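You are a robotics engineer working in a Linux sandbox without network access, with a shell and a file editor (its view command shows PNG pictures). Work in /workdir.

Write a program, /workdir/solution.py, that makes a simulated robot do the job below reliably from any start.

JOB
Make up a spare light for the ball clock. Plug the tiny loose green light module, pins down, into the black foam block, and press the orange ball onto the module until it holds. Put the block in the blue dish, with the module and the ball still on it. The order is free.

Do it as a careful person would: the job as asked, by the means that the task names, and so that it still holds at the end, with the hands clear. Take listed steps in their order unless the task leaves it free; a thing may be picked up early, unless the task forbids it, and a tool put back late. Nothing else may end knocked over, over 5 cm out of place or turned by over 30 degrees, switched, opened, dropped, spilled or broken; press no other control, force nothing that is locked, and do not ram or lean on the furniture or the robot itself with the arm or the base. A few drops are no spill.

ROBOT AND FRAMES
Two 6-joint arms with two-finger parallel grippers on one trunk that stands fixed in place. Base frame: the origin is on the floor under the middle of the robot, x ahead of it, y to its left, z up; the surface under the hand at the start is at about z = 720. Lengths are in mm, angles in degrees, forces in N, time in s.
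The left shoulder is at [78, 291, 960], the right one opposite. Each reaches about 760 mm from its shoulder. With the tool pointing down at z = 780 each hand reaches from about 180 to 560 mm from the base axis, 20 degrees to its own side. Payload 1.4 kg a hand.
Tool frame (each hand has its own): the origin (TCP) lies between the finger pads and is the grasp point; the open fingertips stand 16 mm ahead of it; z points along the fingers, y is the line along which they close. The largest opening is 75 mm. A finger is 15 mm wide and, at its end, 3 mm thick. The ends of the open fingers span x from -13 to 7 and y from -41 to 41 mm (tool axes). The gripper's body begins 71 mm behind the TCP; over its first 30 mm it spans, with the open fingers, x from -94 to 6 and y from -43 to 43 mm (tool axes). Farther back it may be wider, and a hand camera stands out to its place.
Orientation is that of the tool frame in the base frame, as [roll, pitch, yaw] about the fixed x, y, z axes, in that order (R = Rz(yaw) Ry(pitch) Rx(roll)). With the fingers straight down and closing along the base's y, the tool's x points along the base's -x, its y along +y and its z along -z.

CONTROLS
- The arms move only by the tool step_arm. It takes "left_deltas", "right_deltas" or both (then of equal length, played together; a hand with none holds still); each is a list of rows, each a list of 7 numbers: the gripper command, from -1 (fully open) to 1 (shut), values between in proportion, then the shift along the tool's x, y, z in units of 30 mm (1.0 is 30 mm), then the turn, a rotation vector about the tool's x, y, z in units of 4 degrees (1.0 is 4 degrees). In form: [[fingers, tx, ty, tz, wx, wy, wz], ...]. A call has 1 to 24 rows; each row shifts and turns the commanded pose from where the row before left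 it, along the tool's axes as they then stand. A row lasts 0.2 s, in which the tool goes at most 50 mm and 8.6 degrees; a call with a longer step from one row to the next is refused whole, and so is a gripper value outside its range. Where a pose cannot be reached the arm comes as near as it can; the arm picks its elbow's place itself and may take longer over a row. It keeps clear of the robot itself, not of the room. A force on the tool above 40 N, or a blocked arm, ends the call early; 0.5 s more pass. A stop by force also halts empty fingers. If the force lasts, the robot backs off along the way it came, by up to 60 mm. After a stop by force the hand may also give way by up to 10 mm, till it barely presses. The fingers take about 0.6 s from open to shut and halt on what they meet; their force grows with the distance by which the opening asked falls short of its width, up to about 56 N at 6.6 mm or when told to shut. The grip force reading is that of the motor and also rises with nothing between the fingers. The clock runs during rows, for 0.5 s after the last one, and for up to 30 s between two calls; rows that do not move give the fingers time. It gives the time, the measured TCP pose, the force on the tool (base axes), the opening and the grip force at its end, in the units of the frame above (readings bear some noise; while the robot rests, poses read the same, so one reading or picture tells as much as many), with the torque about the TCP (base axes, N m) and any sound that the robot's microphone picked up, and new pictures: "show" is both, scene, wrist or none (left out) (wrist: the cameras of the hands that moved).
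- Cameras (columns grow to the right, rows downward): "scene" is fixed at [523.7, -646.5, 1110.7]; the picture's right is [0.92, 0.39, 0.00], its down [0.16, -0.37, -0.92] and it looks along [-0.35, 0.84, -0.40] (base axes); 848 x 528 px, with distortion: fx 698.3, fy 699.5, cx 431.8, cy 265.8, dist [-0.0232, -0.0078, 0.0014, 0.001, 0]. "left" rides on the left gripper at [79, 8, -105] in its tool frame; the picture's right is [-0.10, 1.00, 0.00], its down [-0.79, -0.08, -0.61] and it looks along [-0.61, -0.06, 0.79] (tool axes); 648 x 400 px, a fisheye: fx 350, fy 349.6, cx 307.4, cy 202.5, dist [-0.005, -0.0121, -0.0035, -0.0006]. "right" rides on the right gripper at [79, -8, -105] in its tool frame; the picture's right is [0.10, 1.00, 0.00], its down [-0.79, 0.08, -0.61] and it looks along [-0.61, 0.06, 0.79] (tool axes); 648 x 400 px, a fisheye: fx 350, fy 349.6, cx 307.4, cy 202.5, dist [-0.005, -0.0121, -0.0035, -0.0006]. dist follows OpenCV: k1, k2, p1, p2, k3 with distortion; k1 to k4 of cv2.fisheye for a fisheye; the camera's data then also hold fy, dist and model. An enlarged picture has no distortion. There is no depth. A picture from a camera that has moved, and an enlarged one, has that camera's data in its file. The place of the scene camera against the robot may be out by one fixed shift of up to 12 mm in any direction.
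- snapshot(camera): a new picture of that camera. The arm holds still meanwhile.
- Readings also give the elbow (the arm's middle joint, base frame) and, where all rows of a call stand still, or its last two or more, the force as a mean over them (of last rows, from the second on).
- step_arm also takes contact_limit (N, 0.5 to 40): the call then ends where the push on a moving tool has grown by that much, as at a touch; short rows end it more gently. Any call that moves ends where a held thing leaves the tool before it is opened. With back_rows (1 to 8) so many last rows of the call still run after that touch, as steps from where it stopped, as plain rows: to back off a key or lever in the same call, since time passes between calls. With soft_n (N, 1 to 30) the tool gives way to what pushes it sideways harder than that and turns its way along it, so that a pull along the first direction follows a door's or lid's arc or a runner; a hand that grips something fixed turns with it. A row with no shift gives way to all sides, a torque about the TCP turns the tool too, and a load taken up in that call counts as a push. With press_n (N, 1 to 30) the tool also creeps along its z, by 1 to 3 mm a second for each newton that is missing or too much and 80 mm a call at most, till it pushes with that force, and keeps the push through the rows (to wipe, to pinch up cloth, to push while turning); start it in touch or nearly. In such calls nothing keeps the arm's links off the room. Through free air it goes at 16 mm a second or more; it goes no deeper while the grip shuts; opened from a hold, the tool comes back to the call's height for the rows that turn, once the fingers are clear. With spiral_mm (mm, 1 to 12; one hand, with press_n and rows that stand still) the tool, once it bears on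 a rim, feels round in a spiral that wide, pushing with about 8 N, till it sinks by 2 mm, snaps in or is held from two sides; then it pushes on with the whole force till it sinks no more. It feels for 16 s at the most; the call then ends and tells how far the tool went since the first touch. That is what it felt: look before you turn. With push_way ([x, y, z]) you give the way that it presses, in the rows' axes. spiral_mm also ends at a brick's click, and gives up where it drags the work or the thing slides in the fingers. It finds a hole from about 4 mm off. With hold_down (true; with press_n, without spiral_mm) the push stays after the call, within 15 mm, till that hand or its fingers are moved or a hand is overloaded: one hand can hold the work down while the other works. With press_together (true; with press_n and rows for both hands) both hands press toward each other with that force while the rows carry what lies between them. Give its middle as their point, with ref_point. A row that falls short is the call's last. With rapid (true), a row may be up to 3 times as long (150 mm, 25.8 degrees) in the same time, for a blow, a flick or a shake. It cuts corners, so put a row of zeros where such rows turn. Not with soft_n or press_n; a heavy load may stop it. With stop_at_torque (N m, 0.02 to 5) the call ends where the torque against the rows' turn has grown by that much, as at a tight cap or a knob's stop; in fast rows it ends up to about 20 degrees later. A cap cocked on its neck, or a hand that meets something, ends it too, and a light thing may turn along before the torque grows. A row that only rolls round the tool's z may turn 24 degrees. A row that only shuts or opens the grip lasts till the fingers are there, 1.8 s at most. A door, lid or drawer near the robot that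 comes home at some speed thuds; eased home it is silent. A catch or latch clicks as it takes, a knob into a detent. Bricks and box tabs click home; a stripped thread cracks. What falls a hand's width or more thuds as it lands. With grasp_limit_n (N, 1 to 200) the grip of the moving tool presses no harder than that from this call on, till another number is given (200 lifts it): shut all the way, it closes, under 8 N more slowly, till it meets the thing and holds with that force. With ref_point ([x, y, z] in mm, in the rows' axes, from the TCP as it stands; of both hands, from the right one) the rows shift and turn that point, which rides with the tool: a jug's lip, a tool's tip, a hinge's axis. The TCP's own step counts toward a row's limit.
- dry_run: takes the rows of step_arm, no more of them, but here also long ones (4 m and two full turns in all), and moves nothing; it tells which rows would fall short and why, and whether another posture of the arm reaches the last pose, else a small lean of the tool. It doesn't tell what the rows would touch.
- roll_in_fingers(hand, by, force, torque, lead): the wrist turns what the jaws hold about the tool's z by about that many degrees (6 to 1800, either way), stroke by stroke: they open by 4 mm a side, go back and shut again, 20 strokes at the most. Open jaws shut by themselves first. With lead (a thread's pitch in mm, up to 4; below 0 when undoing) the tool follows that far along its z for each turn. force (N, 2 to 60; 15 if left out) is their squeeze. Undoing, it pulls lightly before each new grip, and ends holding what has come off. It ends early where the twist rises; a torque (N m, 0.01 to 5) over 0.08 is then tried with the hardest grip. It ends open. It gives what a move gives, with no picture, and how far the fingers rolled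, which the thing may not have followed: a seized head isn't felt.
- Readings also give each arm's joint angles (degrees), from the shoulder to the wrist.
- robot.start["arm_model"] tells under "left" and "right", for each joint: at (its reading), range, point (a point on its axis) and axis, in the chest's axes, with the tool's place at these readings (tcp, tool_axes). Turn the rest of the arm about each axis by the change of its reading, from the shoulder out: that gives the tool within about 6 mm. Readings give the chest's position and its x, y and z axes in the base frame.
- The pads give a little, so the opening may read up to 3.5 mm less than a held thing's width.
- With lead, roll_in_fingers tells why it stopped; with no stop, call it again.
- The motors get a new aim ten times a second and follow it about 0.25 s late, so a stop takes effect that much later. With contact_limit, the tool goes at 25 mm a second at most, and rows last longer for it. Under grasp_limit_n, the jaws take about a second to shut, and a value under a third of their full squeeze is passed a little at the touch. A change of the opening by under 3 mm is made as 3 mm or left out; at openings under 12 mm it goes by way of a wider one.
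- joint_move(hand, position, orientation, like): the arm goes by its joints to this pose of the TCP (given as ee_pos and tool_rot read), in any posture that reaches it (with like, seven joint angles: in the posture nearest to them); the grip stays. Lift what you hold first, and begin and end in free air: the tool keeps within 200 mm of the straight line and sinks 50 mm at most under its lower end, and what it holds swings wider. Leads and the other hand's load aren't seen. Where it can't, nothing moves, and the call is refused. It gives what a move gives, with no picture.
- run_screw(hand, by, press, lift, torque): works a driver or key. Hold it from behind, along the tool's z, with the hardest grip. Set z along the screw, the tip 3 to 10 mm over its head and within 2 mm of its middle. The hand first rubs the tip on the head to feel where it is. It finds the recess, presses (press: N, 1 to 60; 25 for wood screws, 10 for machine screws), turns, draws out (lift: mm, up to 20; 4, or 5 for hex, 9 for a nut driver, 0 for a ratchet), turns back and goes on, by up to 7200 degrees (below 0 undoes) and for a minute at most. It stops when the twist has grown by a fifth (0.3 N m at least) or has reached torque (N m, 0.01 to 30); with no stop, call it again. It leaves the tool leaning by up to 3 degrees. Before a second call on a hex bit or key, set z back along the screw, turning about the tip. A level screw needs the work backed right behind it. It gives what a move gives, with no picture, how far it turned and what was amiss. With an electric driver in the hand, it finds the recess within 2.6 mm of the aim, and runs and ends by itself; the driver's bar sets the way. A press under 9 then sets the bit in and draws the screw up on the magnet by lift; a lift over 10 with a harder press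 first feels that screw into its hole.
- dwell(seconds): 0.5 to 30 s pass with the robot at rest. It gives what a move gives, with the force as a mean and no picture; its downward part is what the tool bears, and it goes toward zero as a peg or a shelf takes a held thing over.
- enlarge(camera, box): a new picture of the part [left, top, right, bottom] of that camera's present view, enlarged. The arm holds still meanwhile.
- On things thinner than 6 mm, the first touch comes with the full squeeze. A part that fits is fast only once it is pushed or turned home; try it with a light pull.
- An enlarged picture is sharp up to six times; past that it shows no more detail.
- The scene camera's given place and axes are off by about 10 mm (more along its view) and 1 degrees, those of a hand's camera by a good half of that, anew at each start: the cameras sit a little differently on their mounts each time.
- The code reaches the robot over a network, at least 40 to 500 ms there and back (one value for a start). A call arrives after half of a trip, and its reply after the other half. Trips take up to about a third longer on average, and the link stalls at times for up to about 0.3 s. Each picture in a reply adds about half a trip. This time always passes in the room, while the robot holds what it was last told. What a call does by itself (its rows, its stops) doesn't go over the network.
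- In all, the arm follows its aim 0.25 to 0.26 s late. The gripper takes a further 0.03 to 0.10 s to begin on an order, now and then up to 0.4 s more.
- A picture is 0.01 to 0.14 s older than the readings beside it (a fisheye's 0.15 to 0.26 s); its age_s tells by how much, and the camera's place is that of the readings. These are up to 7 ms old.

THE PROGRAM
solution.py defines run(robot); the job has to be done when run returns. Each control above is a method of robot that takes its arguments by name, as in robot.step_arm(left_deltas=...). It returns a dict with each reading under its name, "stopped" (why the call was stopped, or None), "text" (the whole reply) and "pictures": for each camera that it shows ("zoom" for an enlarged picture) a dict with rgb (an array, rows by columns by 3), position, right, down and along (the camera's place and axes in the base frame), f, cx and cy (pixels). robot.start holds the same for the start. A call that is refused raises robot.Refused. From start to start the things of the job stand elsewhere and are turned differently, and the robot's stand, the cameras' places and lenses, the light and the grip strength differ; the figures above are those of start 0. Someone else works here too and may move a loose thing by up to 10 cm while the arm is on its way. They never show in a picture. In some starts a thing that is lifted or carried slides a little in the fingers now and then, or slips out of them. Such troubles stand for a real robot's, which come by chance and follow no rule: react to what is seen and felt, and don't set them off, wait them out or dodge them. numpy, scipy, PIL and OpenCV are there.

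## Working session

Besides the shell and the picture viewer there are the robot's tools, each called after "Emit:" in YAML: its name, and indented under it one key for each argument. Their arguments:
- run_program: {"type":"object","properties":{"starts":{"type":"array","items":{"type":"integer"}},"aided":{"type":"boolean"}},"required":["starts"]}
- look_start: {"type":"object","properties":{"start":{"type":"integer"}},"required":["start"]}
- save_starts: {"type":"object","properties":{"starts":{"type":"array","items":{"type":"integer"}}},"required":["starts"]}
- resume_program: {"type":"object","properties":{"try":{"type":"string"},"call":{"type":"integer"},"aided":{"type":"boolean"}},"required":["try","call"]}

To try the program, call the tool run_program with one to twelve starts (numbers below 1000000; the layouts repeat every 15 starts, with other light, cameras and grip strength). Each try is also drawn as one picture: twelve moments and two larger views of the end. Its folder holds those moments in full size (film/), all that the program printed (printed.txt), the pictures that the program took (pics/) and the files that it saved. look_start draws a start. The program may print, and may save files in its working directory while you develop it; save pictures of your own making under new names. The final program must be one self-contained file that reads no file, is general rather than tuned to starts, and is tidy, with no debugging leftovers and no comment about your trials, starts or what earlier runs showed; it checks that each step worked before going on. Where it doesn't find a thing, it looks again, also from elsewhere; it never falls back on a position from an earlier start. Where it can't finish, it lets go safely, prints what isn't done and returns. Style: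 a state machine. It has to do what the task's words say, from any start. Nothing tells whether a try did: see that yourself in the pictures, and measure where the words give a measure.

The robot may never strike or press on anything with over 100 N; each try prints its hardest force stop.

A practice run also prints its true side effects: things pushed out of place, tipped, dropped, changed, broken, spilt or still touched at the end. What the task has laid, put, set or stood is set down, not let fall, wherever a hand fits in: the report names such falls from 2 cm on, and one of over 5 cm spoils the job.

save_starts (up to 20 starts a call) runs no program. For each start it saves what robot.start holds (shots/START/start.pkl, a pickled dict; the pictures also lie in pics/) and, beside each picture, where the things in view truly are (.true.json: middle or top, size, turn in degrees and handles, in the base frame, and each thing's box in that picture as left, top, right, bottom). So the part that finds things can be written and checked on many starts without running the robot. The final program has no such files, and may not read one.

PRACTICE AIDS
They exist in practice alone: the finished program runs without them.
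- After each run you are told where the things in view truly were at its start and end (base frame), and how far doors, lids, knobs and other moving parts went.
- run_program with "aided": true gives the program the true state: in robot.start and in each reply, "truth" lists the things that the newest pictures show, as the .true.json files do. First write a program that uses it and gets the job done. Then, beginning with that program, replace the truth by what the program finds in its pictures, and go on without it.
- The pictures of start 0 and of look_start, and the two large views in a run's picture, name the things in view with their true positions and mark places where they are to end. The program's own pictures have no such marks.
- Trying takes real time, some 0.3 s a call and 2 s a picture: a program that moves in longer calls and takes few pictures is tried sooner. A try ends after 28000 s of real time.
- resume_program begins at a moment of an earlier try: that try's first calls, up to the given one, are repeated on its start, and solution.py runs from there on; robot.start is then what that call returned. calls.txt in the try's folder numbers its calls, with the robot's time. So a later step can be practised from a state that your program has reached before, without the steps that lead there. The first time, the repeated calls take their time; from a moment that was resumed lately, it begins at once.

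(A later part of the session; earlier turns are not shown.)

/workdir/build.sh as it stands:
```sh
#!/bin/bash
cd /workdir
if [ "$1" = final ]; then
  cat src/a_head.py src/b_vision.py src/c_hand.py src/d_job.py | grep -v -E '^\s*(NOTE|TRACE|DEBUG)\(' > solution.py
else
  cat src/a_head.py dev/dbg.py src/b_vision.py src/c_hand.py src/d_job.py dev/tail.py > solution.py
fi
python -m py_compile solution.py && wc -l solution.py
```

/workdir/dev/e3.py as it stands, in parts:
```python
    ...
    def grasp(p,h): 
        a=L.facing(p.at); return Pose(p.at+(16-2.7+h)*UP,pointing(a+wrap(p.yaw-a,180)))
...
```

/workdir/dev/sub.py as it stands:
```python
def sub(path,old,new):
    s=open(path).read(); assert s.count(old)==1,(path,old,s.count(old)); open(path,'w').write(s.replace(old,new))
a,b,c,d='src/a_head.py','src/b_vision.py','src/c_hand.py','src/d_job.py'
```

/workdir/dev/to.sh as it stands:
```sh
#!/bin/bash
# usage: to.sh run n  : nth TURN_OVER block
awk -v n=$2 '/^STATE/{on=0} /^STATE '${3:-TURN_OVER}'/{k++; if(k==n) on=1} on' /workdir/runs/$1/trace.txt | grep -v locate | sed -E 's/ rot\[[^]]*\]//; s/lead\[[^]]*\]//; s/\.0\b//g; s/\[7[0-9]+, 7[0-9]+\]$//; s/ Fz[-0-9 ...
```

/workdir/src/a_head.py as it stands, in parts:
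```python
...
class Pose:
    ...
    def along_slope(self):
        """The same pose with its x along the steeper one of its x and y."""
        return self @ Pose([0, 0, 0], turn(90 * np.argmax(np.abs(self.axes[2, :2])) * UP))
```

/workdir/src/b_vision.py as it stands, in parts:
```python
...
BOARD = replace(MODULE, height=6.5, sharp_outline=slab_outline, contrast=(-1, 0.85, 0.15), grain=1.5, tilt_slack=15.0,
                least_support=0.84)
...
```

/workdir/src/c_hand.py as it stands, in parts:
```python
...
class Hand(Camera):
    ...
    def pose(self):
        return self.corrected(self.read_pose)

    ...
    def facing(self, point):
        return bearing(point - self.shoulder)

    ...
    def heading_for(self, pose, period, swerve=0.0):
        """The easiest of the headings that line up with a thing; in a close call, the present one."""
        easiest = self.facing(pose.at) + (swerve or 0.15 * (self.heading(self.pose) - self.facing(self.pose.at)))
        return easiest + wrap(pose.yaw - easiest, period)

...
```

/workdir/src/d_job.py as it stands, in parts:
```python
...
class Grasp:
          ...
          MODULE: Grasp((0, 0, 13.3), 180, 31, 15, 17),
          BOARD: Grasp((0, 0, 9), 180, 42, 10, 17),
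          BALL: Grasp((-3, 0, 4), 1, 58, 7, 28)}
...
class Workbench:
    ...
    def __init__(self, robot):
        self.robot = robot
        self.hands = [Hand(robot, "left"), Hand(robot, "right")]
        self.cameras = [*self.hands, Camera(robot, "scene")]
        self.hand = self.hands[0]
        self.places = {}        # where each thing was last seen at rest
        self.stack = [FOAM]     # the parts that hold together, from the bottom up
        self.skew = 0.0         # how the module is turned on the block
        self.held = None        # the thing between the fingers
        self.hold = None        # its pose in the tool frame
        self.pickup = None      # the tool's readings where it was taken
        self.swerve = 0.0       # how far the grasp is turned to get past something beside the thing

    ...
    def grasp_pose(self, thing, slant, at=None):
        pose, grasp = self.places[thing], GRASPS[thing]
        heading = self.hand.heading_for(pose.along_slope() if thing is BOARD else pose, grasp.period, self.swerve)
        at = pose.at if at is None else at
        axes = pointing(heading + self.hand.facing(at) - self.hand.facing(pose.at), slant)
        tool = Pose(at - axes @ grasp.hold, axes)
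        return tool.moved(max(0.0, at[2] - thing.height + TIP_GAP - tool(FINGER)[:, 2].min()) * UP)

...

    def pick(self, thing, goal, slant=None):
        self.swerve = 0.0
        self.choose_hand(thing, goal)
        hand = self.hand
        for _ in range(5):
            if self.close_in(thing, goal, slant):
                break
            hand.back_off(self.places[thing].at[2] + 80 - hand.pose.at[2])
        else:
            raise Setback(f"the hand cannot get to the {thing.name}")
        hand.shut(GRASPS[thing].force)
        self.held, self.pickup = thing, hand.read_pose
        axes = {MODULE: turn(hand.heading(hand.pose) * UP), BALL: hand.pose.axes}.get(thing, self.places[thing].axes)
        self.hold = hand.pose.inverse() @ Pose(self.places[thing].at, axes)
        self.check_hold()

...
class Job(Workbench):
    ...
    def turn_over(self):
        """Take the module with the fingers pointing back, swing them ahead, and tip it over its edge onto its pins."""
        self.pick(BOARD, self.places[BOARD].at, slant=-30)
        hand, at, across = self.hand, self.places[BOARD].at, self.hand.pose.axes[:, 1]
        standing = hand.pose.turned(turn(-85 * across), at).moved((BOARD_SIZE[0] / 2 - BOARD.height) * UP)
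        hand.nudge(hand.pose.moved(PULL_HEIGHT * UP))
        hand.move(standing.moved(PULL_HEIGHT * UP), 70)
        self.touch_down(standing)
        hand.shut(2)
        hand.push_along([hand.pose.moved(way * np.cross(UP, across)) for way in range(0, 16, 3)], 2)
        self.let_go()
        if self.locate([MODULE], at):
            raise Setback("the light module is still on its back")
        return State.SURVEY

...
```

```bash
cd /workdir && awk '/^STATE FETCH/{on=1} /^STATE SURVEY/{on=0} on' runs/073_start412/trace.txt | sed -E 's/ rot\[[^]]*\]//; s/lead\[[^]]*\]//; s/\.0\b//g; s/\[7[0-9]+, 7[0-9]+\]$//; s/TRUE //' | tr -s ' ' | cut -c1-80 | head -48; grep -c "held up" runs/073_start412/trace.txt
```

```text
STATE FETCH_FOAM
spot [450.1 -99. 728. ] 236.36459788624978 [340. 30. 728.] 17.7552284064551
 l t132 n6 at[217.1 329.1 951.8] Fz1.2 w37.9 g0.1 {'stops so far': '1, the harde
 l t133.1 n0 at[216.6 330.1 951.3] Fz-0.8 w37.9 g0.1 {'stops so far': '1, the ha
slant 0
 r t137 n11 at[450.8 -99.6 828.1] Fz1.1 w37 g0 {'stops so far': '1, the hardest 
 fit5 foam block sup 0.97 at [445.8 -88.9 727.8] yaw 156.9 tilt 2.1
slant 0
 r t141.5 n3 at[449.4 -88.6 787.1] Fz2.5 w37 g0.2 {'stops so far': '1, the harde
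 fit6 foam block sup 0.98 at [444.8 -88.4 727.6] yaw 156.7 tilt 2.4
 r t145.6 n3 at[449.3 -88.6 786.9] Fz1.1 w66 g0 {'stops so far': '1, the hardest
 r t148.3 n7 at[446.9 -89.2 768. ] Fz8.2 w66 g0 {'stops so far': '1, the hardest
 r t150.1 n2 at[446.7 -88.9 767.5] Fz8.5 w66 g0.1 {'stops so far': '1, the harde
held up [ -1.9 0.5 -12.9]
 r t153.3 n7 at[446. -89.1 806.1] Fz-2.2 w66 g0 {'stops so far': '1, the hardest
slant 0
 r t158.4 n17 at[442.8 -88. 820. ] Fz-0.1 w66 g0 {'stops so far': '1, the hardes
 fit7 foam block sup 1.00 at [451.3 -88.8 728.3] yaw 156.6 tilt 1.1
slant 0
 r t162.5 n3 at[452. -86.5 785.7] Fz0 w66 g0 {'stops so far': '1, the hardest at
 fit8 foam block sup 1.00 at [451. -87.8 727.7] yaw 156.6 tilt 1
 r t166.9 n3 at[451.5 -86.9 785.4] Fz0.6 w55.9 g0 {'stops so far': '1, the harde
 r t169.5 n7 at[451.7 -88.5 755.8] Fz1.8 w55.9 g0 {'stops so far': '1, the harde
 fit9 foam block sup 1.00 at [450.7 -88.2 727. ] yaw 156.7 tilt 0.9
 r t173.6 n4 at[447. -88.2 739.5] Fz0.8 w55.9 g0.1 {'stops so far': '1, the hard
 r t175.6 n4 at[454.1 -87.3 741.4] Fz-1.3 w55.9 g0 {'stops so far': '1, the hard
 r t177.3 n2 at[449.3 -88.3 739. ] Fz-2 w55.9 g0.1 {'stops so far': '1, the hard
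 r t179.3 n4 at[451.6 -88.6 736.6] Fz1.5 w55.9 g0.1 {'stops so far': '1, the har
 r t182.8 n5 at[451.8 -88.3 736.2] Fz1.5 w39.6 g6.1 {'grasp_limit_n': 7} {'stops
 black foam b [449, -90, 724] 161 0 
 r t186.6 n12 at[451.2 -88.8 785.5] Fz-1.7 w39.6 g6.5 {'stops so far': '1, the h
 black foam b [448, -91, 772] 161 1 
 r t190.6 n13 at[340.9 31. 789.7] Fz-1.1 w39.6 g5.9 {'stops so far': '1, the har
 black foam b [341, 25, 774] -178 2 
 r t193.9 n10 at[342.5 30.6 745.2] Fz2.4 w39.6 g6.3 {'stops so far': '1, the har
 black foam b [342, 26, 727] -178 5 
 r t195.8 n3 at[341.3 32.2 740.8] Fz4.9 w39.6 g6.2 {'stops so far': '1, the hard
 black foam b [342, 26, 724] -178 0 
 r t197.9 n3 at[340.2 30.8 737.7] Fz3.8 w57.6 g0 {'stops so far': '1, the hardes
 r t201.3 n9 at[341.4 29. 804.9] Fz-1.5 w57.6 g0 {'stops so far': '1, the hardes
1
```

```bash
cd /workdir && ./build.sh final && grep -n -E "NOTE|TRACE|DEBUG|truth|open\(" solution.py; awk 'length>122' solution.py | wc -l; cp solution.py dev/final_v7.py; rm -rf src_v7; cp -r src src_v7
```

```text
1200 solution.py
0
```

Emit:
run_program:
  starts: [424,425,426,427,428,429,430,431,432,433,434,435]

```text
start 424: the program ran to its end; ended at 294 s after 372 calls; force stops 0; side effects: none; picture: runs/074_start424/film.png
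truly, at the start (base frame, mm): black foam block middle [473.0, 59.0, 724.0], turned 124.0 degrees; light module from the foam block middle [363.0, 260.0, 724.0], turned 121.0 degrees; blue dish middle [320.0, -106.0, 731.0], turned -98.0 degrees; tester contact slider middle [497.0, 278.0, 745.0], slid to -0.0 (shut 0.0, open 12.0); cell tester middle [515.0, 310.0, 733.0], turned -90.0 degrees; ping pong ball middle [480.0, -40.0, 740.0], turned -90.0 degrees; alkaline cell middle [468.0, 440.0, 729.0], turned -90.0 degrees; alkaline cell middle [488.0, 440.0, 729.0], turned -90.0 degrees; rechargeable cell middle [508.0, 440.0, 729.0], turned -90.0 degrees; small cell tray middle [500.0, 440.0, 726.0], turned -90.0 degrees; rechargeable cell middle [528.0, 440.0, 729.0], turned -90.0 degrees; top right parts cabinet drawer middle [765.0, 364.0, 968.0], slid to 0.0 (shut 0.0, open 125.0); second right parts cabinet drawer middle [765.0, 364.0, 895.0], slid to 0.0 (shut 0.0, open 125.0); sponge middle [500.0, 555.0, 736.0]; ping pong ball middle [765.0, 58.0, 755.0], turned -104.0 degrees; ping pong ball middle [753.0, 8.0, 755.0], turned -104.0 degrees
truly, at the end (base frame, mm): black foam block middle [319.0, -107.0, 726.0], turned 105.0 degrees; light module from the foam block middle [319.0, -107.0, 734.0], turned 105.0 degrees; blue dish middle [320.0, -106.0, 731.0], turned -98.0 degrees; ping pong ball middle [319.0, -107.0, 753.0], turned -83.0 degrees; tester contact slider middle [497.0, 278.0, 745.0], slid to -0.0 (shut 0.0, open 12.0); alkaline cell middle [468.0, 440.0, 729.0], turned -90.0 degrees; alkaline cell middle [488.0, 440.0, 729.0], turned -90.0 degrees; cell tester middle [515.0, 310.0, 733.0], turned -90.0 degrees; small cell tray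 middle [500.0, 440.0, 726.0], turned -90.0 degrees; rechargeable cell middle [508.0, 440.0, 729.0], turned -90.0 degrees; green carrier board middle [545.0, -355.0, 757.0], turned -86.0 degrees; rechargeable cell middle [528.0, 440.0, 729.0], turned -90.0 degrees; offcut tin middle [635.0, -245.0, 761.0], turned -84.0 degrees; sponge middle [500.0, 555.0, 736.0]
truly, parts that move: tester contact slider slides from 0 (shut) to 12 (open) mm: -0 at the start, -0 to -0 on the way, -0 at the end; top right parts cabinet drawer slides from 0 (shut) to 125 (open) mm: 0 at the start, 0 to 0 on the way, 0 at the end; second right parts cabinet drawer slides from 0 (shut) to 125 (open) mm: 0 at the start, 0 to 0 on the way, 0 at the end; third right parts cabinet drawer slides from 0 (shut) to 125 (open) mm: 0 at the start, 0 to 0 on the way, 0 at the end; bottom right parts cabinet drawer slides from 0 (shut) to 125 (open) mm: 0 at the start, 0 to 0 on the way, 0 at the end
The spare light stands in the dish.

start 425: the program ran to its end; ended at 276 s after 342 calls; force stops 0; side effects: none; picture: runs/074_start425/film.png
truly, at the start (base frame, mm): black foam block middle [508.0, 105.0, 724.0], turned 102.0 degrees; light module from the foam block middle [395.0, 76.0, 724.0], turned -48.0 degrees; blue dish middle [457.0, -146.0, 731.0], turned 121.0 degrees; tester contact slider middle [597.0, 279.0, 745.0], slid to -0.0 (shut 0.0, open 12.0); cell tester middle [615.0, 310.0, 733.0], turned -90.0 degrees; alkaline cell middle [568.0, 440.0, 729.0], turned -90.0 degrees; alkaline cell middle [588.0, 440.0, 729.0], turned -90.0 degrees; ping pong ball middle [580.0, -40.0, 740.0], turned -90.0 degrees; small cell tray middle [600.0,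 440.0, 726.0], turned -90.0 degrees; rechargeable cell middle [608.0, 440.0, 729.0], turned -90.0 degrees; rechargeable cell middle [628.0, 440.0, 729.0], turned -90.0 degrees; sponge middle [600.0, 555.0, 736.0]
truly, at the end (base frame, mm): black foam block middle [460.0, -148.0, 726.0], turned 55.0 degrees; light module from the foam block middle [460.0, -148.0, 734.0], turned -125.0 degrees; blue dish middle [457.0, -146.0, 731.0], turned 121.0 degrees; ping pong ball middle [460.0, -148.0, 753.0], turned -96.0 degrees; alkaline cell middle [568.0, 440.0, 729.0], turned -90.0 degrees; tester contact slider middle [597.0, 279.0, 745.0], slid to -0.0 (shut 0.0, open 12.0); alkaline cell middle [588.0, 440.0, 729.0], turned -90.0 degrees
truly, parts that move: tester contact slider slides from 0 (shut) to 12 (open) mm: -0 at the start, -0 to -0 on the way, -0 at the end
The spare light stands in the dish.

start 426: the program ran to its end; ended at 314 s after 362 calls; force stops 0; side effects: none; picture: runs/074_start426/film.png
truly, at the start (base frame, mm): black foam block middle [473.0, 29.0, 724.0], turned -87.0 degrees; light module from the foam block middle [364.0, 250.0, 724.0], turned -90.0 degrees; blue dish middle [326.0, -244.0, 731.0], turned -180.0 degrees; ping pong ball middle [530.0, -40.0, 740.0], turned -90.0 degrees; tester contact slider middle [547.0, 279.0, 745.0], slid to -0.0 (shut 0.0, open 12.0); cell tester middle [565.0, 310.0, 733.0], turned -90.0 degrees; green carrier board middle [595.0, -355.0, 757.0], turned -86.0 degrees; sleeve offcut middle [672.0, -240.0, 757.0], turned -98.0 degrees; offcut tin middle [685.0, -245.0, 761.0], turned -84.0 degrees
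truly, at the end (base frame, mm): black foam block middle [326.0, -244.0, 726.0], turned -133.0 degrees; light module from the foam block middle [326.0, -244.0, 734.0], turned -133.0 degrees; blue dish middle [326.0, -244.0, 731.0], turned -180.0 degrees; ping pong ball middle [326.0, -244.0, 753.0], turned -108.0 degrees; alkaline cell middle [518.0, 440.0, 729.0], turned -90.0 degrees; tester contact slider middle [547.0, 279.0, 745.0], slid to -0.0 (shut 0.0, open 12.0); alkaline cell middle [538.0, 440.0, 729.0], turned -90.0 degrees; green carrier board middle [595.0, -355.0, 757.0], turned -86.0 degrees; cell tester middle [565.0, 310.0, 733.0], turned -90.0 degrees; small cell tray middle [550.0, 440.0, 726.0], turned -90.0 degrees; rechargeable cell middle [558.0, 440.0, 729.0], turned -90.0 degrees; rechargeable cell middle [578.0, 440.0, 729.0], turned -90.0 degrees; sleeve offcut middle [672.0, -240.0, 757.0], turned -98.0 degrees
truly, parts that move: tester contact slider slides from 0 (shut) to 12 (open) mm: -0 at the start, -0 to -0 on the way, -0 at the end
The spare light stands in the dish.

start 427: the program ran to its end; ended at 293 s after 394 calls; force stops 0; side effects: none; picture: runs/074_start427/film.png
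truly, at the start (base frame, mm): black foam block middle [410.0, -49.0, 724.0], turned 163.0 degrees; light module from the foam block middle [316.0, 189.0, 724.0], turned -94.0 degrees; blue dish middle [284.0, -76.0, 731.0], turned -145.0 degrees; tester contact slider middle [497.0, 279.0, 745.0], slid to -0.0 (shut 0.0, open 12.0); cell tester middle [515.0, 310.0, 733.0], turned -90.0 degrees; ping pong ball middle [480.0, -40.0, 740.0], turned -90.0 degrees; alkaline cell middle [468.0, 440.0, 729.0], turned -90.0 degrees; alkaline cell middle [488.0, 440.0, 729.0], turned -90.0 degrees; rechargeable cell middle [508.0, 440.0, 729.0], turned -90.0 degrees; small cell tray middle [500.0, 440.0, 726.0], turned -90.0 degrees; rechargeable cell middle [528.0, 440.0, 729.0], turned -90.0 degrees; green carrier board middle [545.0, -355.0, 757.0], turned -86.0 degrees; offcut tin middle [635.0, -245.0, 761.0], turned -84.0 degrees; capacitor middle [754.0, 365.0, 888.0], turned 0.0 degrees; ping pong ball middle [765.0, 58.0, 755.0], turned -104.0 degrees; second right parts cabinet drawer middle [765.0, 365.0, 895.0], slid to 0.0 (shut 0.0, open 125.0)
truly, at the end (base frame, mm): black foam block middle [285.0, -74.0, 726.0], turned 158.0 degrees; light module from the foam block middle [285.0, -74.0, 734.0], turned -22.0 degrees; blue dish middle [284.0, -76.0, 731.0], turned -145.0 degrees; tester contact slider middle [497.0, 279.0, 745.0], slid to -0.0 (shut 0.0, open 12.0); ping pong ball middle [285.0, -74.0, 753.0], turned -83.0 degrees; cell tester middle [515.0, 310.0, 733.0], turned -90.0 degrees; alkaline cell middle [468.0, 440.0, 729.0], turned -90.0 degrees; alkaline cell middle [488.0, 440.0, 729.0], turned -90.0 degrees; small cell tray middle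 [500.0, 440.0, 726.0], turned -90.0 degrees; rechargeable cell middle [508.0, 440.0, 729.0], turned -90.0 degrees; rechargeable cell middle [528.0, 440.0, 729.0], turned -90.0 degrees; soldering iron middle [641.0, -465.0, 787.0], turned 0.0 degrees
truly, parts that move: tester contact slider slides from 0 (shut) to 12 (open) mm: -0 at the start, -0 to -0 on the way, -0 at the end; second right parts cabinet drawer slides from 0 (shut) to 125 (open) mm: 0 at the start, 0 to 0 on the way, 0 at the end
The spare light stands in the dish.

start 428: the program ran to its end; ended at 251 s after 374 calls; force stops 0; side effects: none; picture: runs/074_start428/film.png
truly, at the start (base frame, mm): black foam block middle [455.0, 63.0, 724.0], turned -36.0 degrees; light module from the foam block middle [388.0, 216.0, 724.0], turned -98.0 degrees; blue dish middle [429.0, -92.0, 731.0], turned -97.0 degrees; ping pong ball middle [530.0, 10.0, 740.0], turned -90.0 degrees; tester contact slider middle [547.0, 328.0, 745.0], slid to -0.0 (shut 0.0, open 12.0); cell tester middle [565.0, 360.0, 733.0], turned -90.0 degrees; green carrier board middle [595.0, -305.0, 757.0], turned -86.0 degrees; offcut tin middle [685.0, -195.0, 761.0], turned -84.0 degrees; alkaline cell middle [518.0, 490.0, 729.0], turned -90.0 degrees; alkaline cell middle [538.0, 490.0, 729.0], turned -90.0 degrees; small cell tray middle [550.0, 490.0, 726.0], turned -90.0 degrees; rechargeable cell middle [558.0, 490.0, 729.0], turned -90.0 degrees; rechargeable cell middle [578.0, 490.0, 729.0], turned -90.0 degrees; soldering iron middle [690.0, -415.0, 787.0], turned 0.0 degrees; brass wool pot middle [715.0, -335.0, 763.0], turned -90.0 degrees; iron rest middle [700.0, -415.0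, 775.0], turned -90.0 degrees
truly, at the end (base frame, mm): black foam block middle [433.0, -94.0, 726.0], turned -50.0 degrees; light module from the foam block middle [433.0, -94.0, 734.0], turned -50.0 degrees; blue dish middle [429.0, -92.0, 731.0], turned -97.0 degrees; ping pong ball middle [433.0, -94.0, 753.0], turned -105.0 degrees; tester contact slider middle [547.0, 328.0, 745.0], slid to -0.0 (shut 0.0, open 12.0); cell tester middle [565.0, 360.0, 733.0], turned -90.0 degrees; green carrier board middle [595.0, -305.0, 757.0], turned -86.0 degrees
truly, parts that move: tester contact slider slides from 0 (shut) to 12 (open) mm: -0 at the start, -0 to -0 on the way, -0 at the end
The spare light stands in the dish.

start 429: the program ran to its end; ended at 247 s after 331 calls; force stops 0; side effects: none; picture: runs/074_start429/film.png
truly, at the start (base frame, mm): black foam block middle [473.0, -2.0, 724.0], turned 37.0 degrees; light module from the foam block middle [336.0, 193.0, 724.0], turned -36.0 degrees; blue dish middle [372.0, -262.0, 731.0], turned 118.0 degrees; ping pong ball middle [530.0, -90.0, 740.0], turned -90.0 degrees; green carrier board middle [595.0, -405.0, 757.0], turned -86.0 degrees; offcut tin middle [685.0, -295.0, 761.0], turned -84.0 degrees; tester contact slider middle [547.0, 228.0, 745.0], slid to -0.0 (shut 0.0, open 12.0); cell tester middle [565.0, 260.0, 733.0], turned -90.0 degrees
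truly, at the end (base frame, mm): black foam block middle [371.0, -263.0, 726.0], turned 6.0 degrees; light module from the foam block middle [371.0, -263.0, 734.0], turned -174.0 degrees; blue dish middle [372.0, -262.0, 731.0], turned 118.0 degrees; ping pong ball middle [371.0, -263.0, 753.0], turned -108.0 degrees; alkaline cell middle [518.0, 390.0, 729.0], turned -90.0 degrees; alkaline cell middle [538.0, 390.0, 729.0], turned -90.0 degrees; tester contact slider middle [547.0, 228.0, 745.0], slid to -0.0 (shut 0.0, open 12.0); small cell tray middle [550.0, 390.0, 726.0], turned -90.0 degrees; rechargeable cell middle [558.0, 390.0, 729.0], turned -90.0 degrees; cell tester middle [565.0, 260.0, 733.0], turned -90.0 degrees; rechargeable cell middle [578.0, 390.0, 729.0], turned -90.0 degrees; green carrier board middle [595.0, -405.0, 757.0], turned -86.0 degrees; sponge middle [550.0, 505.0, 736.0]
truly, parts that move: tester contact slider slides from 0 (shut) to 12 (open) mm: -0 at the start, -0 to -0 on the way, -0 at the end
The spare light stands in the dish.

start 430: the program ran to its end; ended at 295 s after 446 calls; force stops 0; side effects: none; picture: runs/074_start430/film.png
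truly, at the start (base frame, mm): black foam block middle [523.0, 127.0, 724.0], turned -55.0 degrees; light module from the foam block middle [389.0, 146.0, 724.0], turned -15.0 degrees; blue dish middle [362.0, 25.0, 731.0], turned 68.0 degrees; ping pong ball middle [580.0, 10.0, 740.0], turned -90.0 degrees; tester contact slider middle [597.0, 328.0, 745.0], slid to -0.0 (shut 0.0, open 12.0); cell tester middle [615.0, 360.0, 733.0], turned -90.0 degrees; green carrier board middle [645.0, -305.0, 757.0], turned -86.0 degrees
truly, at the end (base frame, mm): black foam block middle [362.0, 29.0, 726.0], turned -57.0 degrees; light module from the foam block middle [362.0, 29.0, 734.0], turned -57.0 degrees; blue dish middle [362.0, 25.0, 731.0], turned 68.0 degrees; ping pong ball middle [362.0, 29.0, 753.0], turned -74.0 degrees; tester contact slider middle [597.0, 328.0, 745.0], slid to -0.0 (shut 0.0, open 12.0); green carrier board middle [645.0, -305.0, 757.0], turned -86.0 degrees; alkaline cell middle [568.0, 490.0, 729.0], turned -90.0 degrees
truly, parts that move: tester contact slider slides from 0 (shut) to 12 (open) mm: -0 at the start, -0 to -0 on the way, -0 at the end
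The spare light stands in the dish.

start 431: the program ran to its end; ended at 273 s after 291 calls; force stops 0; side effects: none; picture: runs/074_start431/film.png
truly, at the start (base frame, mm): black foam block middle [436.0, 113.0, 724.0], turned 2.0 degrees; light module from the foam block middle [337.0, 232.0, 724.0], turned -139.0 degrees; blue dish middle [374.0, -150.0, 731.0], turned 38.0 degrees; ping pong ball middle [480.0, 10.0, 740.0], turned -90.0 degrees; tester contact slider middle [497.0, 328.0, 745.0], slid to -0.0 (shut 0.0, open 12.0); cell tester middle [515.0, 360.0, 733.0], turned -90.0 degrees; green carrier board middle [545.0, -305.0, 757.0], turned -86.0 degrees; sleeve offcut middle [622.0, -190.0, 757.0], turned -98.0 degrees; offcut tin middle [635.0, -195.0, 761.0], turned -84.0 degrees; sleeve offcut middle [635.0, -195.0, 757.0], turned -84.0 degrees; bare copper lead middle [605.0, -280.0, 754.0], turned -70.0 degrees; sleeve offcut middle [648.0, -200.0, 757.0], turned -70.0 degrees
truly, at the end (base frame, mm): black foam block middle [376.0, -149.0, 726.0], turned -32.0 degrees; light module from the foam block middle [376.0, -149.0, 734.0], turned 147.0 degrees; blue dish middle [374.0, -150.0, 731.0], turned 38.0 degrees; ping pong ball middle [376.0, -149.0, 753.0], turned -114.0 degrees; tester contact slider middle [497.0, 328.0, 745.0], slid to -0.0 (shut 0.0, open 12.0); cell tester middle [515.0, 360.0, 733.0], turned -90.0 degrees; green carrier board middle [545.0, -305.0, 757.0], turned -86.0 degrees; alkaline cell middle [468.0, 490.0, 729.0], turned -90.0 degrees; soldering iron cord middle [539.0, -536.0, 760.0]; soldering iron middle [640.0, -415.0, 787.0], turned 0.0 degrees; alkaline cell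 middle [488.0, 490.0, 729.0], turned -90.0 degrees; bare copper lead middle [605.0, -280.0, 754.0], turned -70.0 degrees; small cell tray middle [500.0, 490.0, 726.0], turned -90.0 degrees; rechargeable cell middle [508.0, 490.0, 729.0], turned -90.0 degrees
truly, parts that move: tester contact slider slides from 0 (shut) to 12 (open) mm: -0 at the start, -0 to -0 on the way, -0 at the end
The spare light stands in the dish.

start 432: the program ran to its end; ended at 315 s after 361 calls; force stops 0; side effects: none; picture: runs/074_start432/film.png
truly, at the start (base frame, mm): black foam block middle [483.0, -21.0, 724.0], turned -161.0 degrees; light module from the foam block middle [284.0, 19.0, 724.0], turned -122.0 degrees; blue dish middle [366.0, -249.0, 731.0], turned 3.0 degrees; ping pong ball middle [480.0, -90.0, 740.0], turned -90.0 degrees; green carrier board middle [545.0, -405.0, 757.0], turned -86.0 degrees; sleeve offcut middle [622.0, -290.0, 757.0], turned -98.0 degrees; offcut tin middle [635.0, -295.0, 761.0], turned -84.0 degrees; sleeve offcut middle [635.0, -295.0, 757.0], turned -84.0 degrees; tester contact slider middle [497.0, 228.0, 745.0], slid to -0.0 (shut 0.0, open 12.0); bare copper lead middle [605.0, -380.0, 754.0], turned -70.0 degrees; sleeve offcut middle [648.0, -300.0, 757.0], turned -70.0 degrees; cell tester middle [515.0, 260.0, 733.0], turned -90.0 degrees
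truly, at the end (base frame, mm): black foam block middle [366.0, -250.0, 726.0], turned 168.0 degrees; light module from the foam block middle [366.0, -250.0, 734.0], turned -12.0 degrees; blue dish middle [366.0, -249.0, 731.0], turned 3.0 degrees; ping pong ball middle [366.0, -250.0, 753.0], turned -107.0 degrees; alkaline cell middle [468.0, 390.0, 729.0], turned -90.0 degrees; alkaline cell middle [488.0, 390.0, 729.0], turned -90.0 degrees; tester contact slider middle [497.0, 228.0, 745.0], slid to -0.0 (shut 0.0, open 12.0); small cell tray middle [500.0, 390.0, 726.0], turned -90.0 degrees; rechargeable cell middle [508.0, 390.0, 729.0], turned -90.0 degrees; cell tester middle [515.0, 260.0, 733.0], turned -90.0 degrees; rechargeable cell middle [528.0, 390.0, 729.0], turned -90.0 degrees; sponge middle [500.0, 505.0, 736.0]; green carrier board middle [545.0, -405.0, 757.0], turned -86.0 degrees; sleeve offcut middle [622.0, -290.0, 757.0], turned -98.0 degrees; offcut tin middle [635.0, -295.0, 761.0], turned -84.0 degrees; sleeve offcut middle [635.0, -295.0, 757.0], turned -84.0 degrees
truly, parts that move: tester contact slider slides from 0 (shut) to 12 (open) mm: -0 at the start, -0 to -0 on the way, -0 at the end
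The spare light stands in the dish.

start 433: the program ran to its end; ended at 292 s after 343 calls; force stops 0; side effects: none; picture: runs/074_start433/film.png
truly, at the start (base frame, mm): black foam block middle [449.0, -76.0, 724.0], turned 8.0 degrees; light module from the foam block middle [291.0, 83.0, 724.0], turned 115.0 degrees; blue dish middle [378.0, -211.0, 731.0], turned 33.0 degrees; ping pong ball middle [530.0, -40.0, 740.0], turned -90.0 degrees; green carrier board middle [595.0, -355.0, 757.0], turned -86.0 degrees; tester contact slider middle [547.0, 278.0, 745.0], slid to -0.0 (shut 0.0, open 12.0); sleeve offcut middle [672.0, -240.0, 757.0], turned -98.0 degrees; cell tester middle [565.0, 310.0, 733.0], turned -90.0 degrees; offcut tin middle [685.0, -245.0, 761.0], turned -84.0 degrees; soldering iron middle [690.0, -465.0, 787.0], turned 0.0 degrees
truly, at the end (base frame, mm): black foam block middle [380.0, -212.0, 726.0], turned -5.0 degrees; light module from the foam block middle [380.0, -212.0, 734.0], turned 175.0 degrees; blue dish middle [378.0, -211.0, 731.0], turned 33.0 degrees; ping pong ball middle [380.0, -212.0, 753.0], turned -101.0 degrees; alkaline cell middle [518.0, 440.0, 729.0], turned -90.0 degrees; tester contact slider middle [547.0, 278.0, 745.0], slid to -0.0 (shut 0.0, open 12.0); alkaline cell middle [538.0, 440.0, 729.0], turned -90.0 degrees; green carrier board middle [595.0, -355.0, 757.0], turned -86.0 degrees; cell tester middle [565.0, 310.0, 733.0], turned -90.0 degrees; small cell tray middle [550.0, 440.0, 726.0], turned -90.0 degrees; rechargeable cell middle [558.0, 440.0, 729.0], turned -90.0 degrees; rechargeable cell middle [578.0, 440.0, 729.0], turned -90.0 degrees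; sleeve offcut middle [672.0, -240.0, 757.0], turned -98.0 degrees
truly, parts that move: tester contact slider slides from 0 (shut) to 12 (open) mm: -0 at the start, -0 to -0 on the way, -0 at the end
The spare light stands in the dish.

start 434: the program ran to its end; ended at 347 s after 400 calls; force stops 0; side effects: none; picture: runs/074_start434/film.png
truly, at the start (base frame, mm): black foam block middle [494.0, 175.0, 724.0], turned 75.0 degrees; light module from the foam block middle [367.0, 92.0, 724.0], turned -17.0 degrees; blue dish middle [332.0, -145.0, 731.0], turned -64.0 degrees; tester contact slider middle [597.0, 328.0, 745.0], slid to -0.0 (shut 0.0, open 12.0); ping pong ball middle [580.0, 10.0, 740.0], turned -90.0 degrees; cell tester middle [615.0, 360.0, 733.0], turned -90.0 degrees; alkaline cell middle [568.0, 490.0, 729.0], turned -90.0 degrees; alkaline cell middle [588.0, 490.0, 729.0], turned -90.0 degrees; green carrier board middle [645.0, -305.0, 757.0], turned -86.0 degrees; small cell tray middle [600.0, 490.0, 726.0], turned -90.0 degrees; rechargeable cell middle [608.0, 490.0, 729.0], turned -90.0 degrees
truly, at the end (base frame, mm): black foam block middle [331.0, -146.0, 726.0], turned 32.0 degrees; light module from the foam block middle [331.0, -146.0, 734.0], turned 32.0 degrees; blue dish middle [332.0, -145.0, 731.0], turned -64.0 degrees; ping pong ball middle [331.0, -146.0, 753.0], turned -121.0 degrees; tester contact slider middle [597.0, 328.0, 745.0], slid to -0.0 (shut 0.0, open 12.0); cell tester middle [615.0, 360.0, 733.0], turned -90.0 degrees
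truly, parts that move: tester contact slider slides from 0 (shut) to 12 (open) mm: -0 at the start, -0 to -0 on the way, -0 at the end
The spare light stands in the dish.

start 435: the program ran to its end; ended at 256 s after 336 calls; force stops 0; side effects: none; picture: runs/074_start435/film.png
truly, at the start (base frame, mm): black foam block middle [396.0, 63.0, 724.0], turned -21.0 degrees; light module from the foam block middle [271.0, 194.0, 724.0], turned 134.0 degrees; blue dish middle [351.0, -160.0, 731.0], turned -145.0 degrees; tester contact slider middle [497.0, 279.0, 745.0], slid to -0.0 (shut 0.0, open 12.0); cell tester middle [515.0, 310.0, 733.0], turned -90.0 degrees; alkaline cell middle [468.0, 440.0, 729.0], turned -90.0 degrees; alkaline cell middle [488.0, 440.0, 729.0], turned -90.0 degrees; rechargeable cell middle [508.0, 440.0, 729.0], turned -90.0 degrees; small cell tray middle [500.0, 440.0, 726.0], turned -90.0 degrees; rechargeable cell middle [528.0, 440.0, 729.0], turned -90.0 degrees; ping pong ball middle [480.0, -40.0, 740.0], turned -90.0 degrees; sponge middle [500.0, 555.0, 736.0]; second right parts cabinet drawer middle [765.0, 365.0, 895.0], slid to 0.0 (shut 0.0, open 125.0); top right parts cabinet drawer middle [765.0, 365.0, 968.0], slid to 0.0 (shut 0.0, open 125.0); third right parts cabinet drawer middle [765.0, 365.0, 822.0], slid to 0.0 (shut 0.0, open 125.0); green carrier board middle [545.0, -355.0, 757.0], turned -86.0 degrees
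truly, at the end (base frame, mm): black foam block middle [351.0, -161.0, 726.0], turned -54.0 degrees; light module from the foam block middle [351.0, -161.0, 734.0], turned 126.0 degrees; blue dish middle [351.0, -160.0, 731.0], turned -145.0 degrees; ping pong ball middle [351.0, -161.0, 753.0], turned -96.0 degrees; tester contact slider middle [497.0, 279.0, 745.0], slid to -0.0 (shut 0.0, open 12.0); alkaline cell middle [468.0, 440.0, 729.0], turned -90.0 degrees; alkaline cell middle [488.0, 440.0, 729.0], turned -90.0 degrees; cell tester middle [515.0, 310.0, 733.0], turned -90.0 degrees; green carrier board middle [545.0, -355.0, 757.0], turned -86.0 degrees; small cell tray middle [500.0, 440.0, 726.0], turned -90.0 degrees; rechargeable cell middle [508.0, 440.0, 729.0], turned -90.0 degrees; rechargeable cell middle [528.0, 440.0, 729.0], turned -90.0 degrees; sleeve offcut middle [622.0, -240.0, 757.0], turned -98.0 degrees; offcut tin middle [635.0, -245.0, 761.0], turned -84.0 degrees; sponge middle [500.0, 555.0, 736.0]
truly, parts that move: tester contact slider slides from 0 (shut) to 12 (open) mm: -0 at the start, -0 to -0 on the way, -0 at the end; second right parts cabinet drawer slides from 0 (shut) to 125 (open) mm: 0 at the start, 0 to 0 on the way, 0 at the end; top right parts cabinet drawer slides from 0 (shut) to 125 (open) mm: 0 at the start, 0 to 0 on the way, 0 at the end; third right parts cabinet drawer slides from 0 (shut) to 125 (open) mm: 0 at the start, 0 to 0 on the way, 0 at the end
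The spare light stands in the dish.
```

```bash
cd /workdir && ./build.sh
```

```text
1243 solution.py
```

Emit:
resume_program:
  try: "056_start229"
  call: 278

```text
start 229: the program ran to its end; ended at 1150 s after 1054 calls; force stops 0; side effects: none; picture: runs/075_start229/film.png
truly, at the start (base frame, mm): black foam block middle [473.0, 59.0, 724.0], turned 124.0 degrees; light module from the foam block middle [363.0, 260.0, 724.0], turned 121.0 degrees; blue dish middle [320.0, -106.0, 731.0], turned -98.0 degrees; tester contact slider middle [497.0, 278.0, 745.0], slid to -0.0 (shut 0.0, open 12.0); ping pong ball middle [480.0, -40.0, 740.0], turned -90.0 degrees; cell tester middle [515.0, 310.0, 733.0], turned -90.0 degrees; green carrier board middle [545.0, -355.0, 757.0], turned -86.0 degrees; sleeve offcut middle [622.0, -240.0, 757.0], turned -98.0 degrees; offcut tin middle [635.0, -245.0, 761.0], turned -84.0 degrees; sleeve offcut middle [635.0, -245.0, 757.0], turned -84.0 degrees; alkaline cell middle [468.0, 440.0, 729.0], turned -90.0 degrees; alkaline cell middle [488.0, 440.0, 729.0], turned -90.0 degrees; bare copper lead middle [605.0, -330.0, 754.0], turned -70.0 degrees; small cell tray middle [500.0, 440.0, 726.0], turned -90.0 degrees; rechargeable cell middle [508.0, 440.0, 729.0], turned -90.0 degrees; rechargeable cell middle [528.0, 440.0, 729.0], turned -90.0 degrees
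truly, at the end (base frame, mm): black foam block middle [320.0, -108.0, 726.0], turned 100.0 degrees; light module from the foam block middle [320.0, -108.0, 734.0], turned -80.0 degrees; blue dish middle [320.0, -106.0, 731.0], turned -98.0 degrees; ping pong ball middle [320.0, -108.0, 753.0], turned -85.0 degrees; alkaline cell middle [468.0, 440.0, 729.0], turned -90.0 degrees; tester contact slider middle [497.0, 278.0, 745.0], slid to -0.0 (shut 0.0, open 12.0); alkaline cell middle [488.0, 440.0, 729.0], turned -90.0 degrees; cell tester middle [515.0, 310.0, 733.0], turned -90.0 degrees; small cell tray middle [500.0, 440.0, 726.0], turned -90.0 degrees; rechargeable cell middle [508.0, 440.0, 729.0], turned -90.0 degrees; green carrier board middle [545.0, -355.0, 757.0], turned -86.0 degrees; rechargeable cell middle [528.0, 440.0, 729.0], turned -90.0 degrees; sleeve offcut middle [622.0, -240.0, 757.0], turned -98.0 degrees; offcut tin middle [635.0, -245.0, 761.0], turned -84.0 degrees; sponge middle [500.0, 555.0, 736.0]; sleeve offcut middle [635.0, -245.0, 757.0], turned -84.0 degrees
truly, parts that move: tester contact slider slides from 0 (shut) to 12 (open) mm: -0 at the start, -0 to 0.2 on the way, -0 at the end; third right parts cabinet drawer slides from 0 (shut) to 125 (open) mm: 0 at the start, 0 to 0 on the way, 0 at the end; second right parts cabinet drawer slides from 0 (shut) to 125 (open) mm: 0 at the start, 0 to 0 on the way, 0 at the end; bottom right parts cabinet drawer slides from 0 (shut) to 125 (open) mm: 0 at the start, 0 to 0 on the way, 0 at the end; top right parts cabinet drawer slides from 0 (shut) to 125 (open) mm: 0 at the start, 0 to 0 on the way, 0 at the end
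TURN_OVER: the hand cannot get to the light module
TURN_OVER: the hand cannot get to the light module
LAY_OUT: stopped in row 3 (left hand): the held thing left the tool; the commanded pose is now the measured one
BRING_PART: stopped in row 16 (left hand): the held thing left the tool; the commanded pose is now the measured one
The spare light stands in the dish.
```

Emit:
resume_program:
  try: "036_start5"
  call: 105

```text
start 5: the program ran to its end; ended at 792 s after 774 calls; force stops 0; side effects: none; picture: runs/076_start5/film.png
truly, at the start (base frame, mm): black foam block middle [508.0, 105.0, 724.0], turned 102.0 degrees; light module from the foam block middle [395.0, 76.0, 724.0], turned -48.0 degrees; blue dish middle [457.0, -146.0, 731.0], turned 121.0 degrees; alkaline cell middle [568.0, 440.0, 729.0], turned -90.0 degrees; sponge middle [600.0, 555.0, 736.0]; alkaline cell middle [588.0, 440.0, 729.0], turned -90.0 degrees; red flat cell tub middle [580.0, 655.0, 745.0], turned -90.0 degrees; small cell tray middle [600.0, 440.0, 726.0], turned -90.0 degrees; rechargeable cell middle [608.0, 440.0, 729.0], turned -90.0 degrees; rechargeable cell middle [628.0, 440.0, 729.0], turned -90.0 degrees; cell tester middle [615.0, 310.0, 733.0], turned -90.0 degrees; tester contact slider middle [597.0, 278.0, 745.0], slid to -0.0 (shut 0.0, open 12.0); ping pong ball middle [580.0, -40.0, 740.0], turned -90.0 degrees
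truly, at the end (base frame, mm): black foam block middle [455.0, -148.0, 726.0], turned 51.0 degrees; light module from the foam block middle [455.0, -148.0, 734.0], turned -129.0 degrees; blue dish middle [457.0, -146.0, 731.0], turned 121.0 degrees; ping pong ball middle [455.0, -148.0, 753.0], turned -132.0 degrees; alkaline cell middle [568.0, 440.0, 729.0], turned -90.0 degrees; tester contact slider middle [597.0, 278.0, 745.0], slid to -0.0 (shut 0.0, open 12.0); alkaline cell middle [588.0, 440.0, 729.0], turned -90.0 degrees
truly, parts that move: tester contact slider slides from 0 (shut) to 12 (open) mm: -0 at the start, -0 to -0 on the way, -0 at the end; top pedestal drawer slides from 0 (shut) to 455 (open) mm: 0 at the start, 0 to 0 on the way, 0 at the end
TURN_OVER: the light module is still on its back
BRING_PART: stopped in row 7 (left hand): the held thing left the tool; the commanded pose is now the measured one
The spare light stands in the dish.
```

```bash
cd /workdir && grep -n -E "^STATE|held up" runs/075_start229/trace.txt | head -34 | tr -s ' ' | tr '\n' ';'; echo; dev/to.sh 075_start229 1 | head -34 | cut -c1-70; echo;  grep -n -E "^STATE|held up" runs/076_start5/trace.txt | head -12 | tr -s ' ' | tr '\n' ';'
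```

```text
1:STATE SURVEY;52:STATE LAY_OUT;83:STATE TURN_OVER;93:held up [ 0.3 -0.5 -7.8];104:held up [ 0.8 0.6 -8. ];115:held up [-0.4 1. -8.1];126:held up [ 0.4 0.2 -7.3];137:held up [ 1.1 0.2 -8.2];139:STATE RECOVER;141:STATE PUT_BACK;142:STATE SURVEY;191:STATE LAY_OUT;224:STATE TURN_OVER;234:held up [ 0.3 0.9 -8.2];245:held up [ 0.3 0.9 -8. ];256:held up [ 0.3 1. -7.6];267:held up [-0.2 0. -7.3];278:held up [-0.3 1.1 -7.6];280:STATE RECOVER;282:STATE PUT_BACK;283:STATE SURVEY;332:STATE LAY_OUT;358:STATE RECOVER;360:STATE PUT_BACK;363:STATE SURVEY;412:STATE LAY_OUT;444:STATE TURN_OVER;472:STATE SURVEY;490:STATE PICK_PART;509:STATE BRING_PART;512:STATE RECOVER;514:STATE PUT_BACK;517:STATE SURVEY;535:STATE PICK_PART;
STATE TURN_OVER
slant 0
 l t368 n7 at[370.2 279.1 829.2] w37.6 g0 
 fit28 mod sup 1.00 at [364.8 268.9 723. ] yaw 109.4 tilt 9.9
slant 0
 l t373.2 n16 at[366.4 268.5 783.1] w37.6 g0.1 
 fit29 mod sup 1.00 at [364.5 274.7 724.6] yaw 109.9 tilt 7.6
 l t375.6 n3 at[366.3 268.6 782.8] w41.6 g0.1 
 l t378 n7 at[376. 279.2 756.9] w41.6 g0 
 l t379.3 n2 at[376.1 279.6 756.9] w41.6 g0 
held up [ 0.3 -0.5 -7.8]
 l t381.9 n7 at[402.1 288.3 804.7] w41.6 g0.1 
slant 0
 l t384.3 n6 at[363.3 274.9 823.9] w41.6 g0.1 
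 fit30 mod sup 1.00 at [365.8 272.2 725. ] yaw 109.3 tilt 8.4
slant 0
 l t387.3 n3 at[367. 271.2 784.6] w41.6 g0.1 
 fit31 mod sup 1.00 at [364.2 273.2 724.7] yaw 109.5 tilt 7.7
 l t389.8 n3 at[366.9 271.2 784.5] w41.6 g0 
 l t392.1 n7 at[375.7 277.7 757. ] w41.6 g0.2 
 l t393.5 n2 at[375.4 277. 757.1] w41.6 g0 
held up [ 0.8 0.6 -8. ]
 l t396 n7 at[398.4 284.5 801.6] w41.6 g0 
slant 0
 l t398.4 n6 at[362.7 273.3 823.5] w41.6 g0 
 fit32 mod sup 1.00 at [365.4 271.7 724.9] yaw 109.3 tilt 8.2
slant 0
 l t401.1 n3 at[367.3 272.3 784.9] w41.6 g0.1 
 fit33 mod sup 1.00 at [364.5 273.3 724.4] yaw 109.4 tilt 8.1
 l t403.5 n3 at[367.1 272.3 784.8] w41.6 g0.1 
 l t406.1 n8 at[377. 278.2 757.5] w41.6 g0 
 l t407.4 n2 at[376.9 276.6 757. ] w41.6 g0.1 
held up [-0.4 1. -8.1]
 l t409.9 n7 at[404.1 284.4 806.4] w41.6 g0 

1:STATE SURVEY;52:STATE LAY_OUT;86:STATE TURN_OVER;116:STATE RECOVER;118:STATE PUT_BACK;121:STATE SURVEY;169:STATE LAY_OUT;198:STATE TURN_OVER;228:STATE SURVEY;246:STATE PICK_PART;264:STATE BRING_PART;272:STATE RECOVER;
```

```bash
cd /workdir && python - <<'E'
exec(open('dev/sub.py').read())
sub(d,"BOARD: Grasp((0, 0, 9), 180, 42, 10, 17)","BOARD: Grasp((0, 0, 9), 90, 42, 10, 17)")
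sub(d,'''        heading = self.hand.heading_for(pose.along_slope() if thing is BOARD else pose, grasp.period, self.swerve)
''','''        if thing is BOARD and not self.swerve:
            heading = self.hand.heading_for(pose.along_slope(), 180)
        else:
            heading = self.hand.heading_for(pose, grasp.period, self.swerve)
''')
sub(d,'''    def pick(self, thing, goal, slant=None):
        self.swerve = 0.0
''','''    def pick(self, thing, goal, slant=None, swerve=0.0):
        self.swerve = swerve
''')
sub(d,'''        self.pick(BOARD, self.places[BOARD].at, slant=-30)
''','''        lane = self.places[BOARD]
        self.pick(BOARD, lane.at, slant=-30, swerve=lane.yaw - self.hand.facing(lane.at))
''')
sub(d,"# how far the grasp is turned to get past something beside the thing","# how far the grasp is turned from the easiest one, to keep clear of other things")
E
./build.sh
```

```text
1247 solution.py
```

Emit:
resume_program:
  try: "056_start229"
  call: 278
  aided: true

```text
start 229: the program ran to its end; ended at 1713 s after 1733 calls; force stops 0; side effects: none; picture: runs/077_start229/film.png
truly, at the start (base frame, mm): black foam block middle [473.0, 59.0, 724.0], turned 124.0 degrees; light module from the foam block middle [363.0, 260.0, 724.0], turned 121.0 degrees; blue dish middle [320.0, -106.0, 731.0], turned -98.0 degrees; tester contact slider middle [497.0, 278.0, 745.0], slid to -0.0 (shut 0.0, open 12.0); ping pong ball middle [480.0, -40.0, 740.0], turned -90.0 degrees; cell tester middle [515.0, 310.0, 733.0], turned -90.0 degrees; green carrier board middle [545.0, -355.0, 757.0], turned -86.0 degrees; sleeve offcut middle [622.0, -240.0, 757.0], turned -98.0 degrees; offcut tin middle [635.0, -245.0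, 761.0], turned -84.0 degrees; sleeve offcut middle [635.0, -245.0, 757.0], turned -84.0 degrees; alkaline cell middle [468.0, 440.0, 729.0], turned -90.0 degrees; alkaline cell middle [488.0, 440.0, 729.0], turned -90.0 degrees; bare copper lead middle [605.0, -330.0, 754.0], turned -70.0 degrees; small cell tray middle [500.0, 440.0, 726.0], turned -90.0 degrees; rechargeable cell middle [508.0, 440.0, 729.0], turned -90.0 degrees; rechargeable cell middle [528.0, 440.0, 729.0], turned -90.0 degrees
truly, at the end (base frame, mm): black foam block middle [323.0, -107.0, 726.0], turned 95.0 degrees; light module from the foam block middle [323.0, -107.0, 734.0], turned -84.0 degrees; blue dish middle [320.0, -106.0, 731.0], turned -98.0 degrees; ping pong ball middle [323.0, -107.0, 753.0], turned -85.0 degrees; tester contact slider middle [497.0, 278.0, 745.0], slid to -0.0 (shut 0.0, open 12.0); alkaline cell middle [468.0, 440.0, 729.0], turned -90.0 degrees; alkaline cell middle [488.0, 440.0, 729.0], turned -90.0 degrees; cell tester middle [515.0, 310.0, 733.0], turned -90.0 degrees; small cell tray middle [500.0, 440.0, 726.0], turned -90.0 degrees; green carrier board middle [545.0, -355.0, 757.0], turned -86.0 degrees; rechargeable cell middle [508.0, 440.0, 729.0], turned -90.0 degrees; rechargeable cell middle [528.0, 440.0, 729.0], turned -90.0 degrees; sleeve offcut middle [622.0, -240.0, 757.0], turned -98.0 degrees; offcut tin middle [635.0, -245.0, 761.0], turned -84.0 degrees; sleeve offcut middle [635.0, -245.0, 757.0], turned -84.0 degrees; bare copper lead middle [605.0, -330.0, 754.0], turned -70.0 degrees
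truly, parts that move: tester contact slider slides from 0 (shut) to 12 (open) mm: -0 at the start, -0 to -0 on the way, -0 at the end; top right parts cabinet drawer slides from 0 (shut) to 125 (open) mm: 0 at the start, 0 to 0 on the way, 0 at the end; third right parts cabinet drawer slides from 0 (shut) to 125 (open) mm: 0 at the start, 0 to 0 on the way, 0 at the end; bottom right parts cabinet drawer slides from 0 (shut) to 125 (open) mm: 0 at the start, 0 to 0 on the way, 0 at the end; second right parts cabinet drawer slides from 0 (shut) to 125 (open) mm: 0 at the start, 0 to 0 on the way, 0 at the end
TURN_OVER: the hand cannot get to the light module
TURN_OVER: stopped in row 4 (left hand): the held thing left the tool; the commanded pose is now the measured one
TURN_OVER: the light module is still on its back
TURN_OVER: the hand cannot get to the light module
SURVEY: the light module is nowhere in sight
SURVEY: the light module is nowhere in sight
TURN_OVER: the light module is still on its back
BRING_PART: stopped in row 12 (left hand): the held thing left the tool; the commanded pose is now the measured one
The spare light stands in the dish.
```

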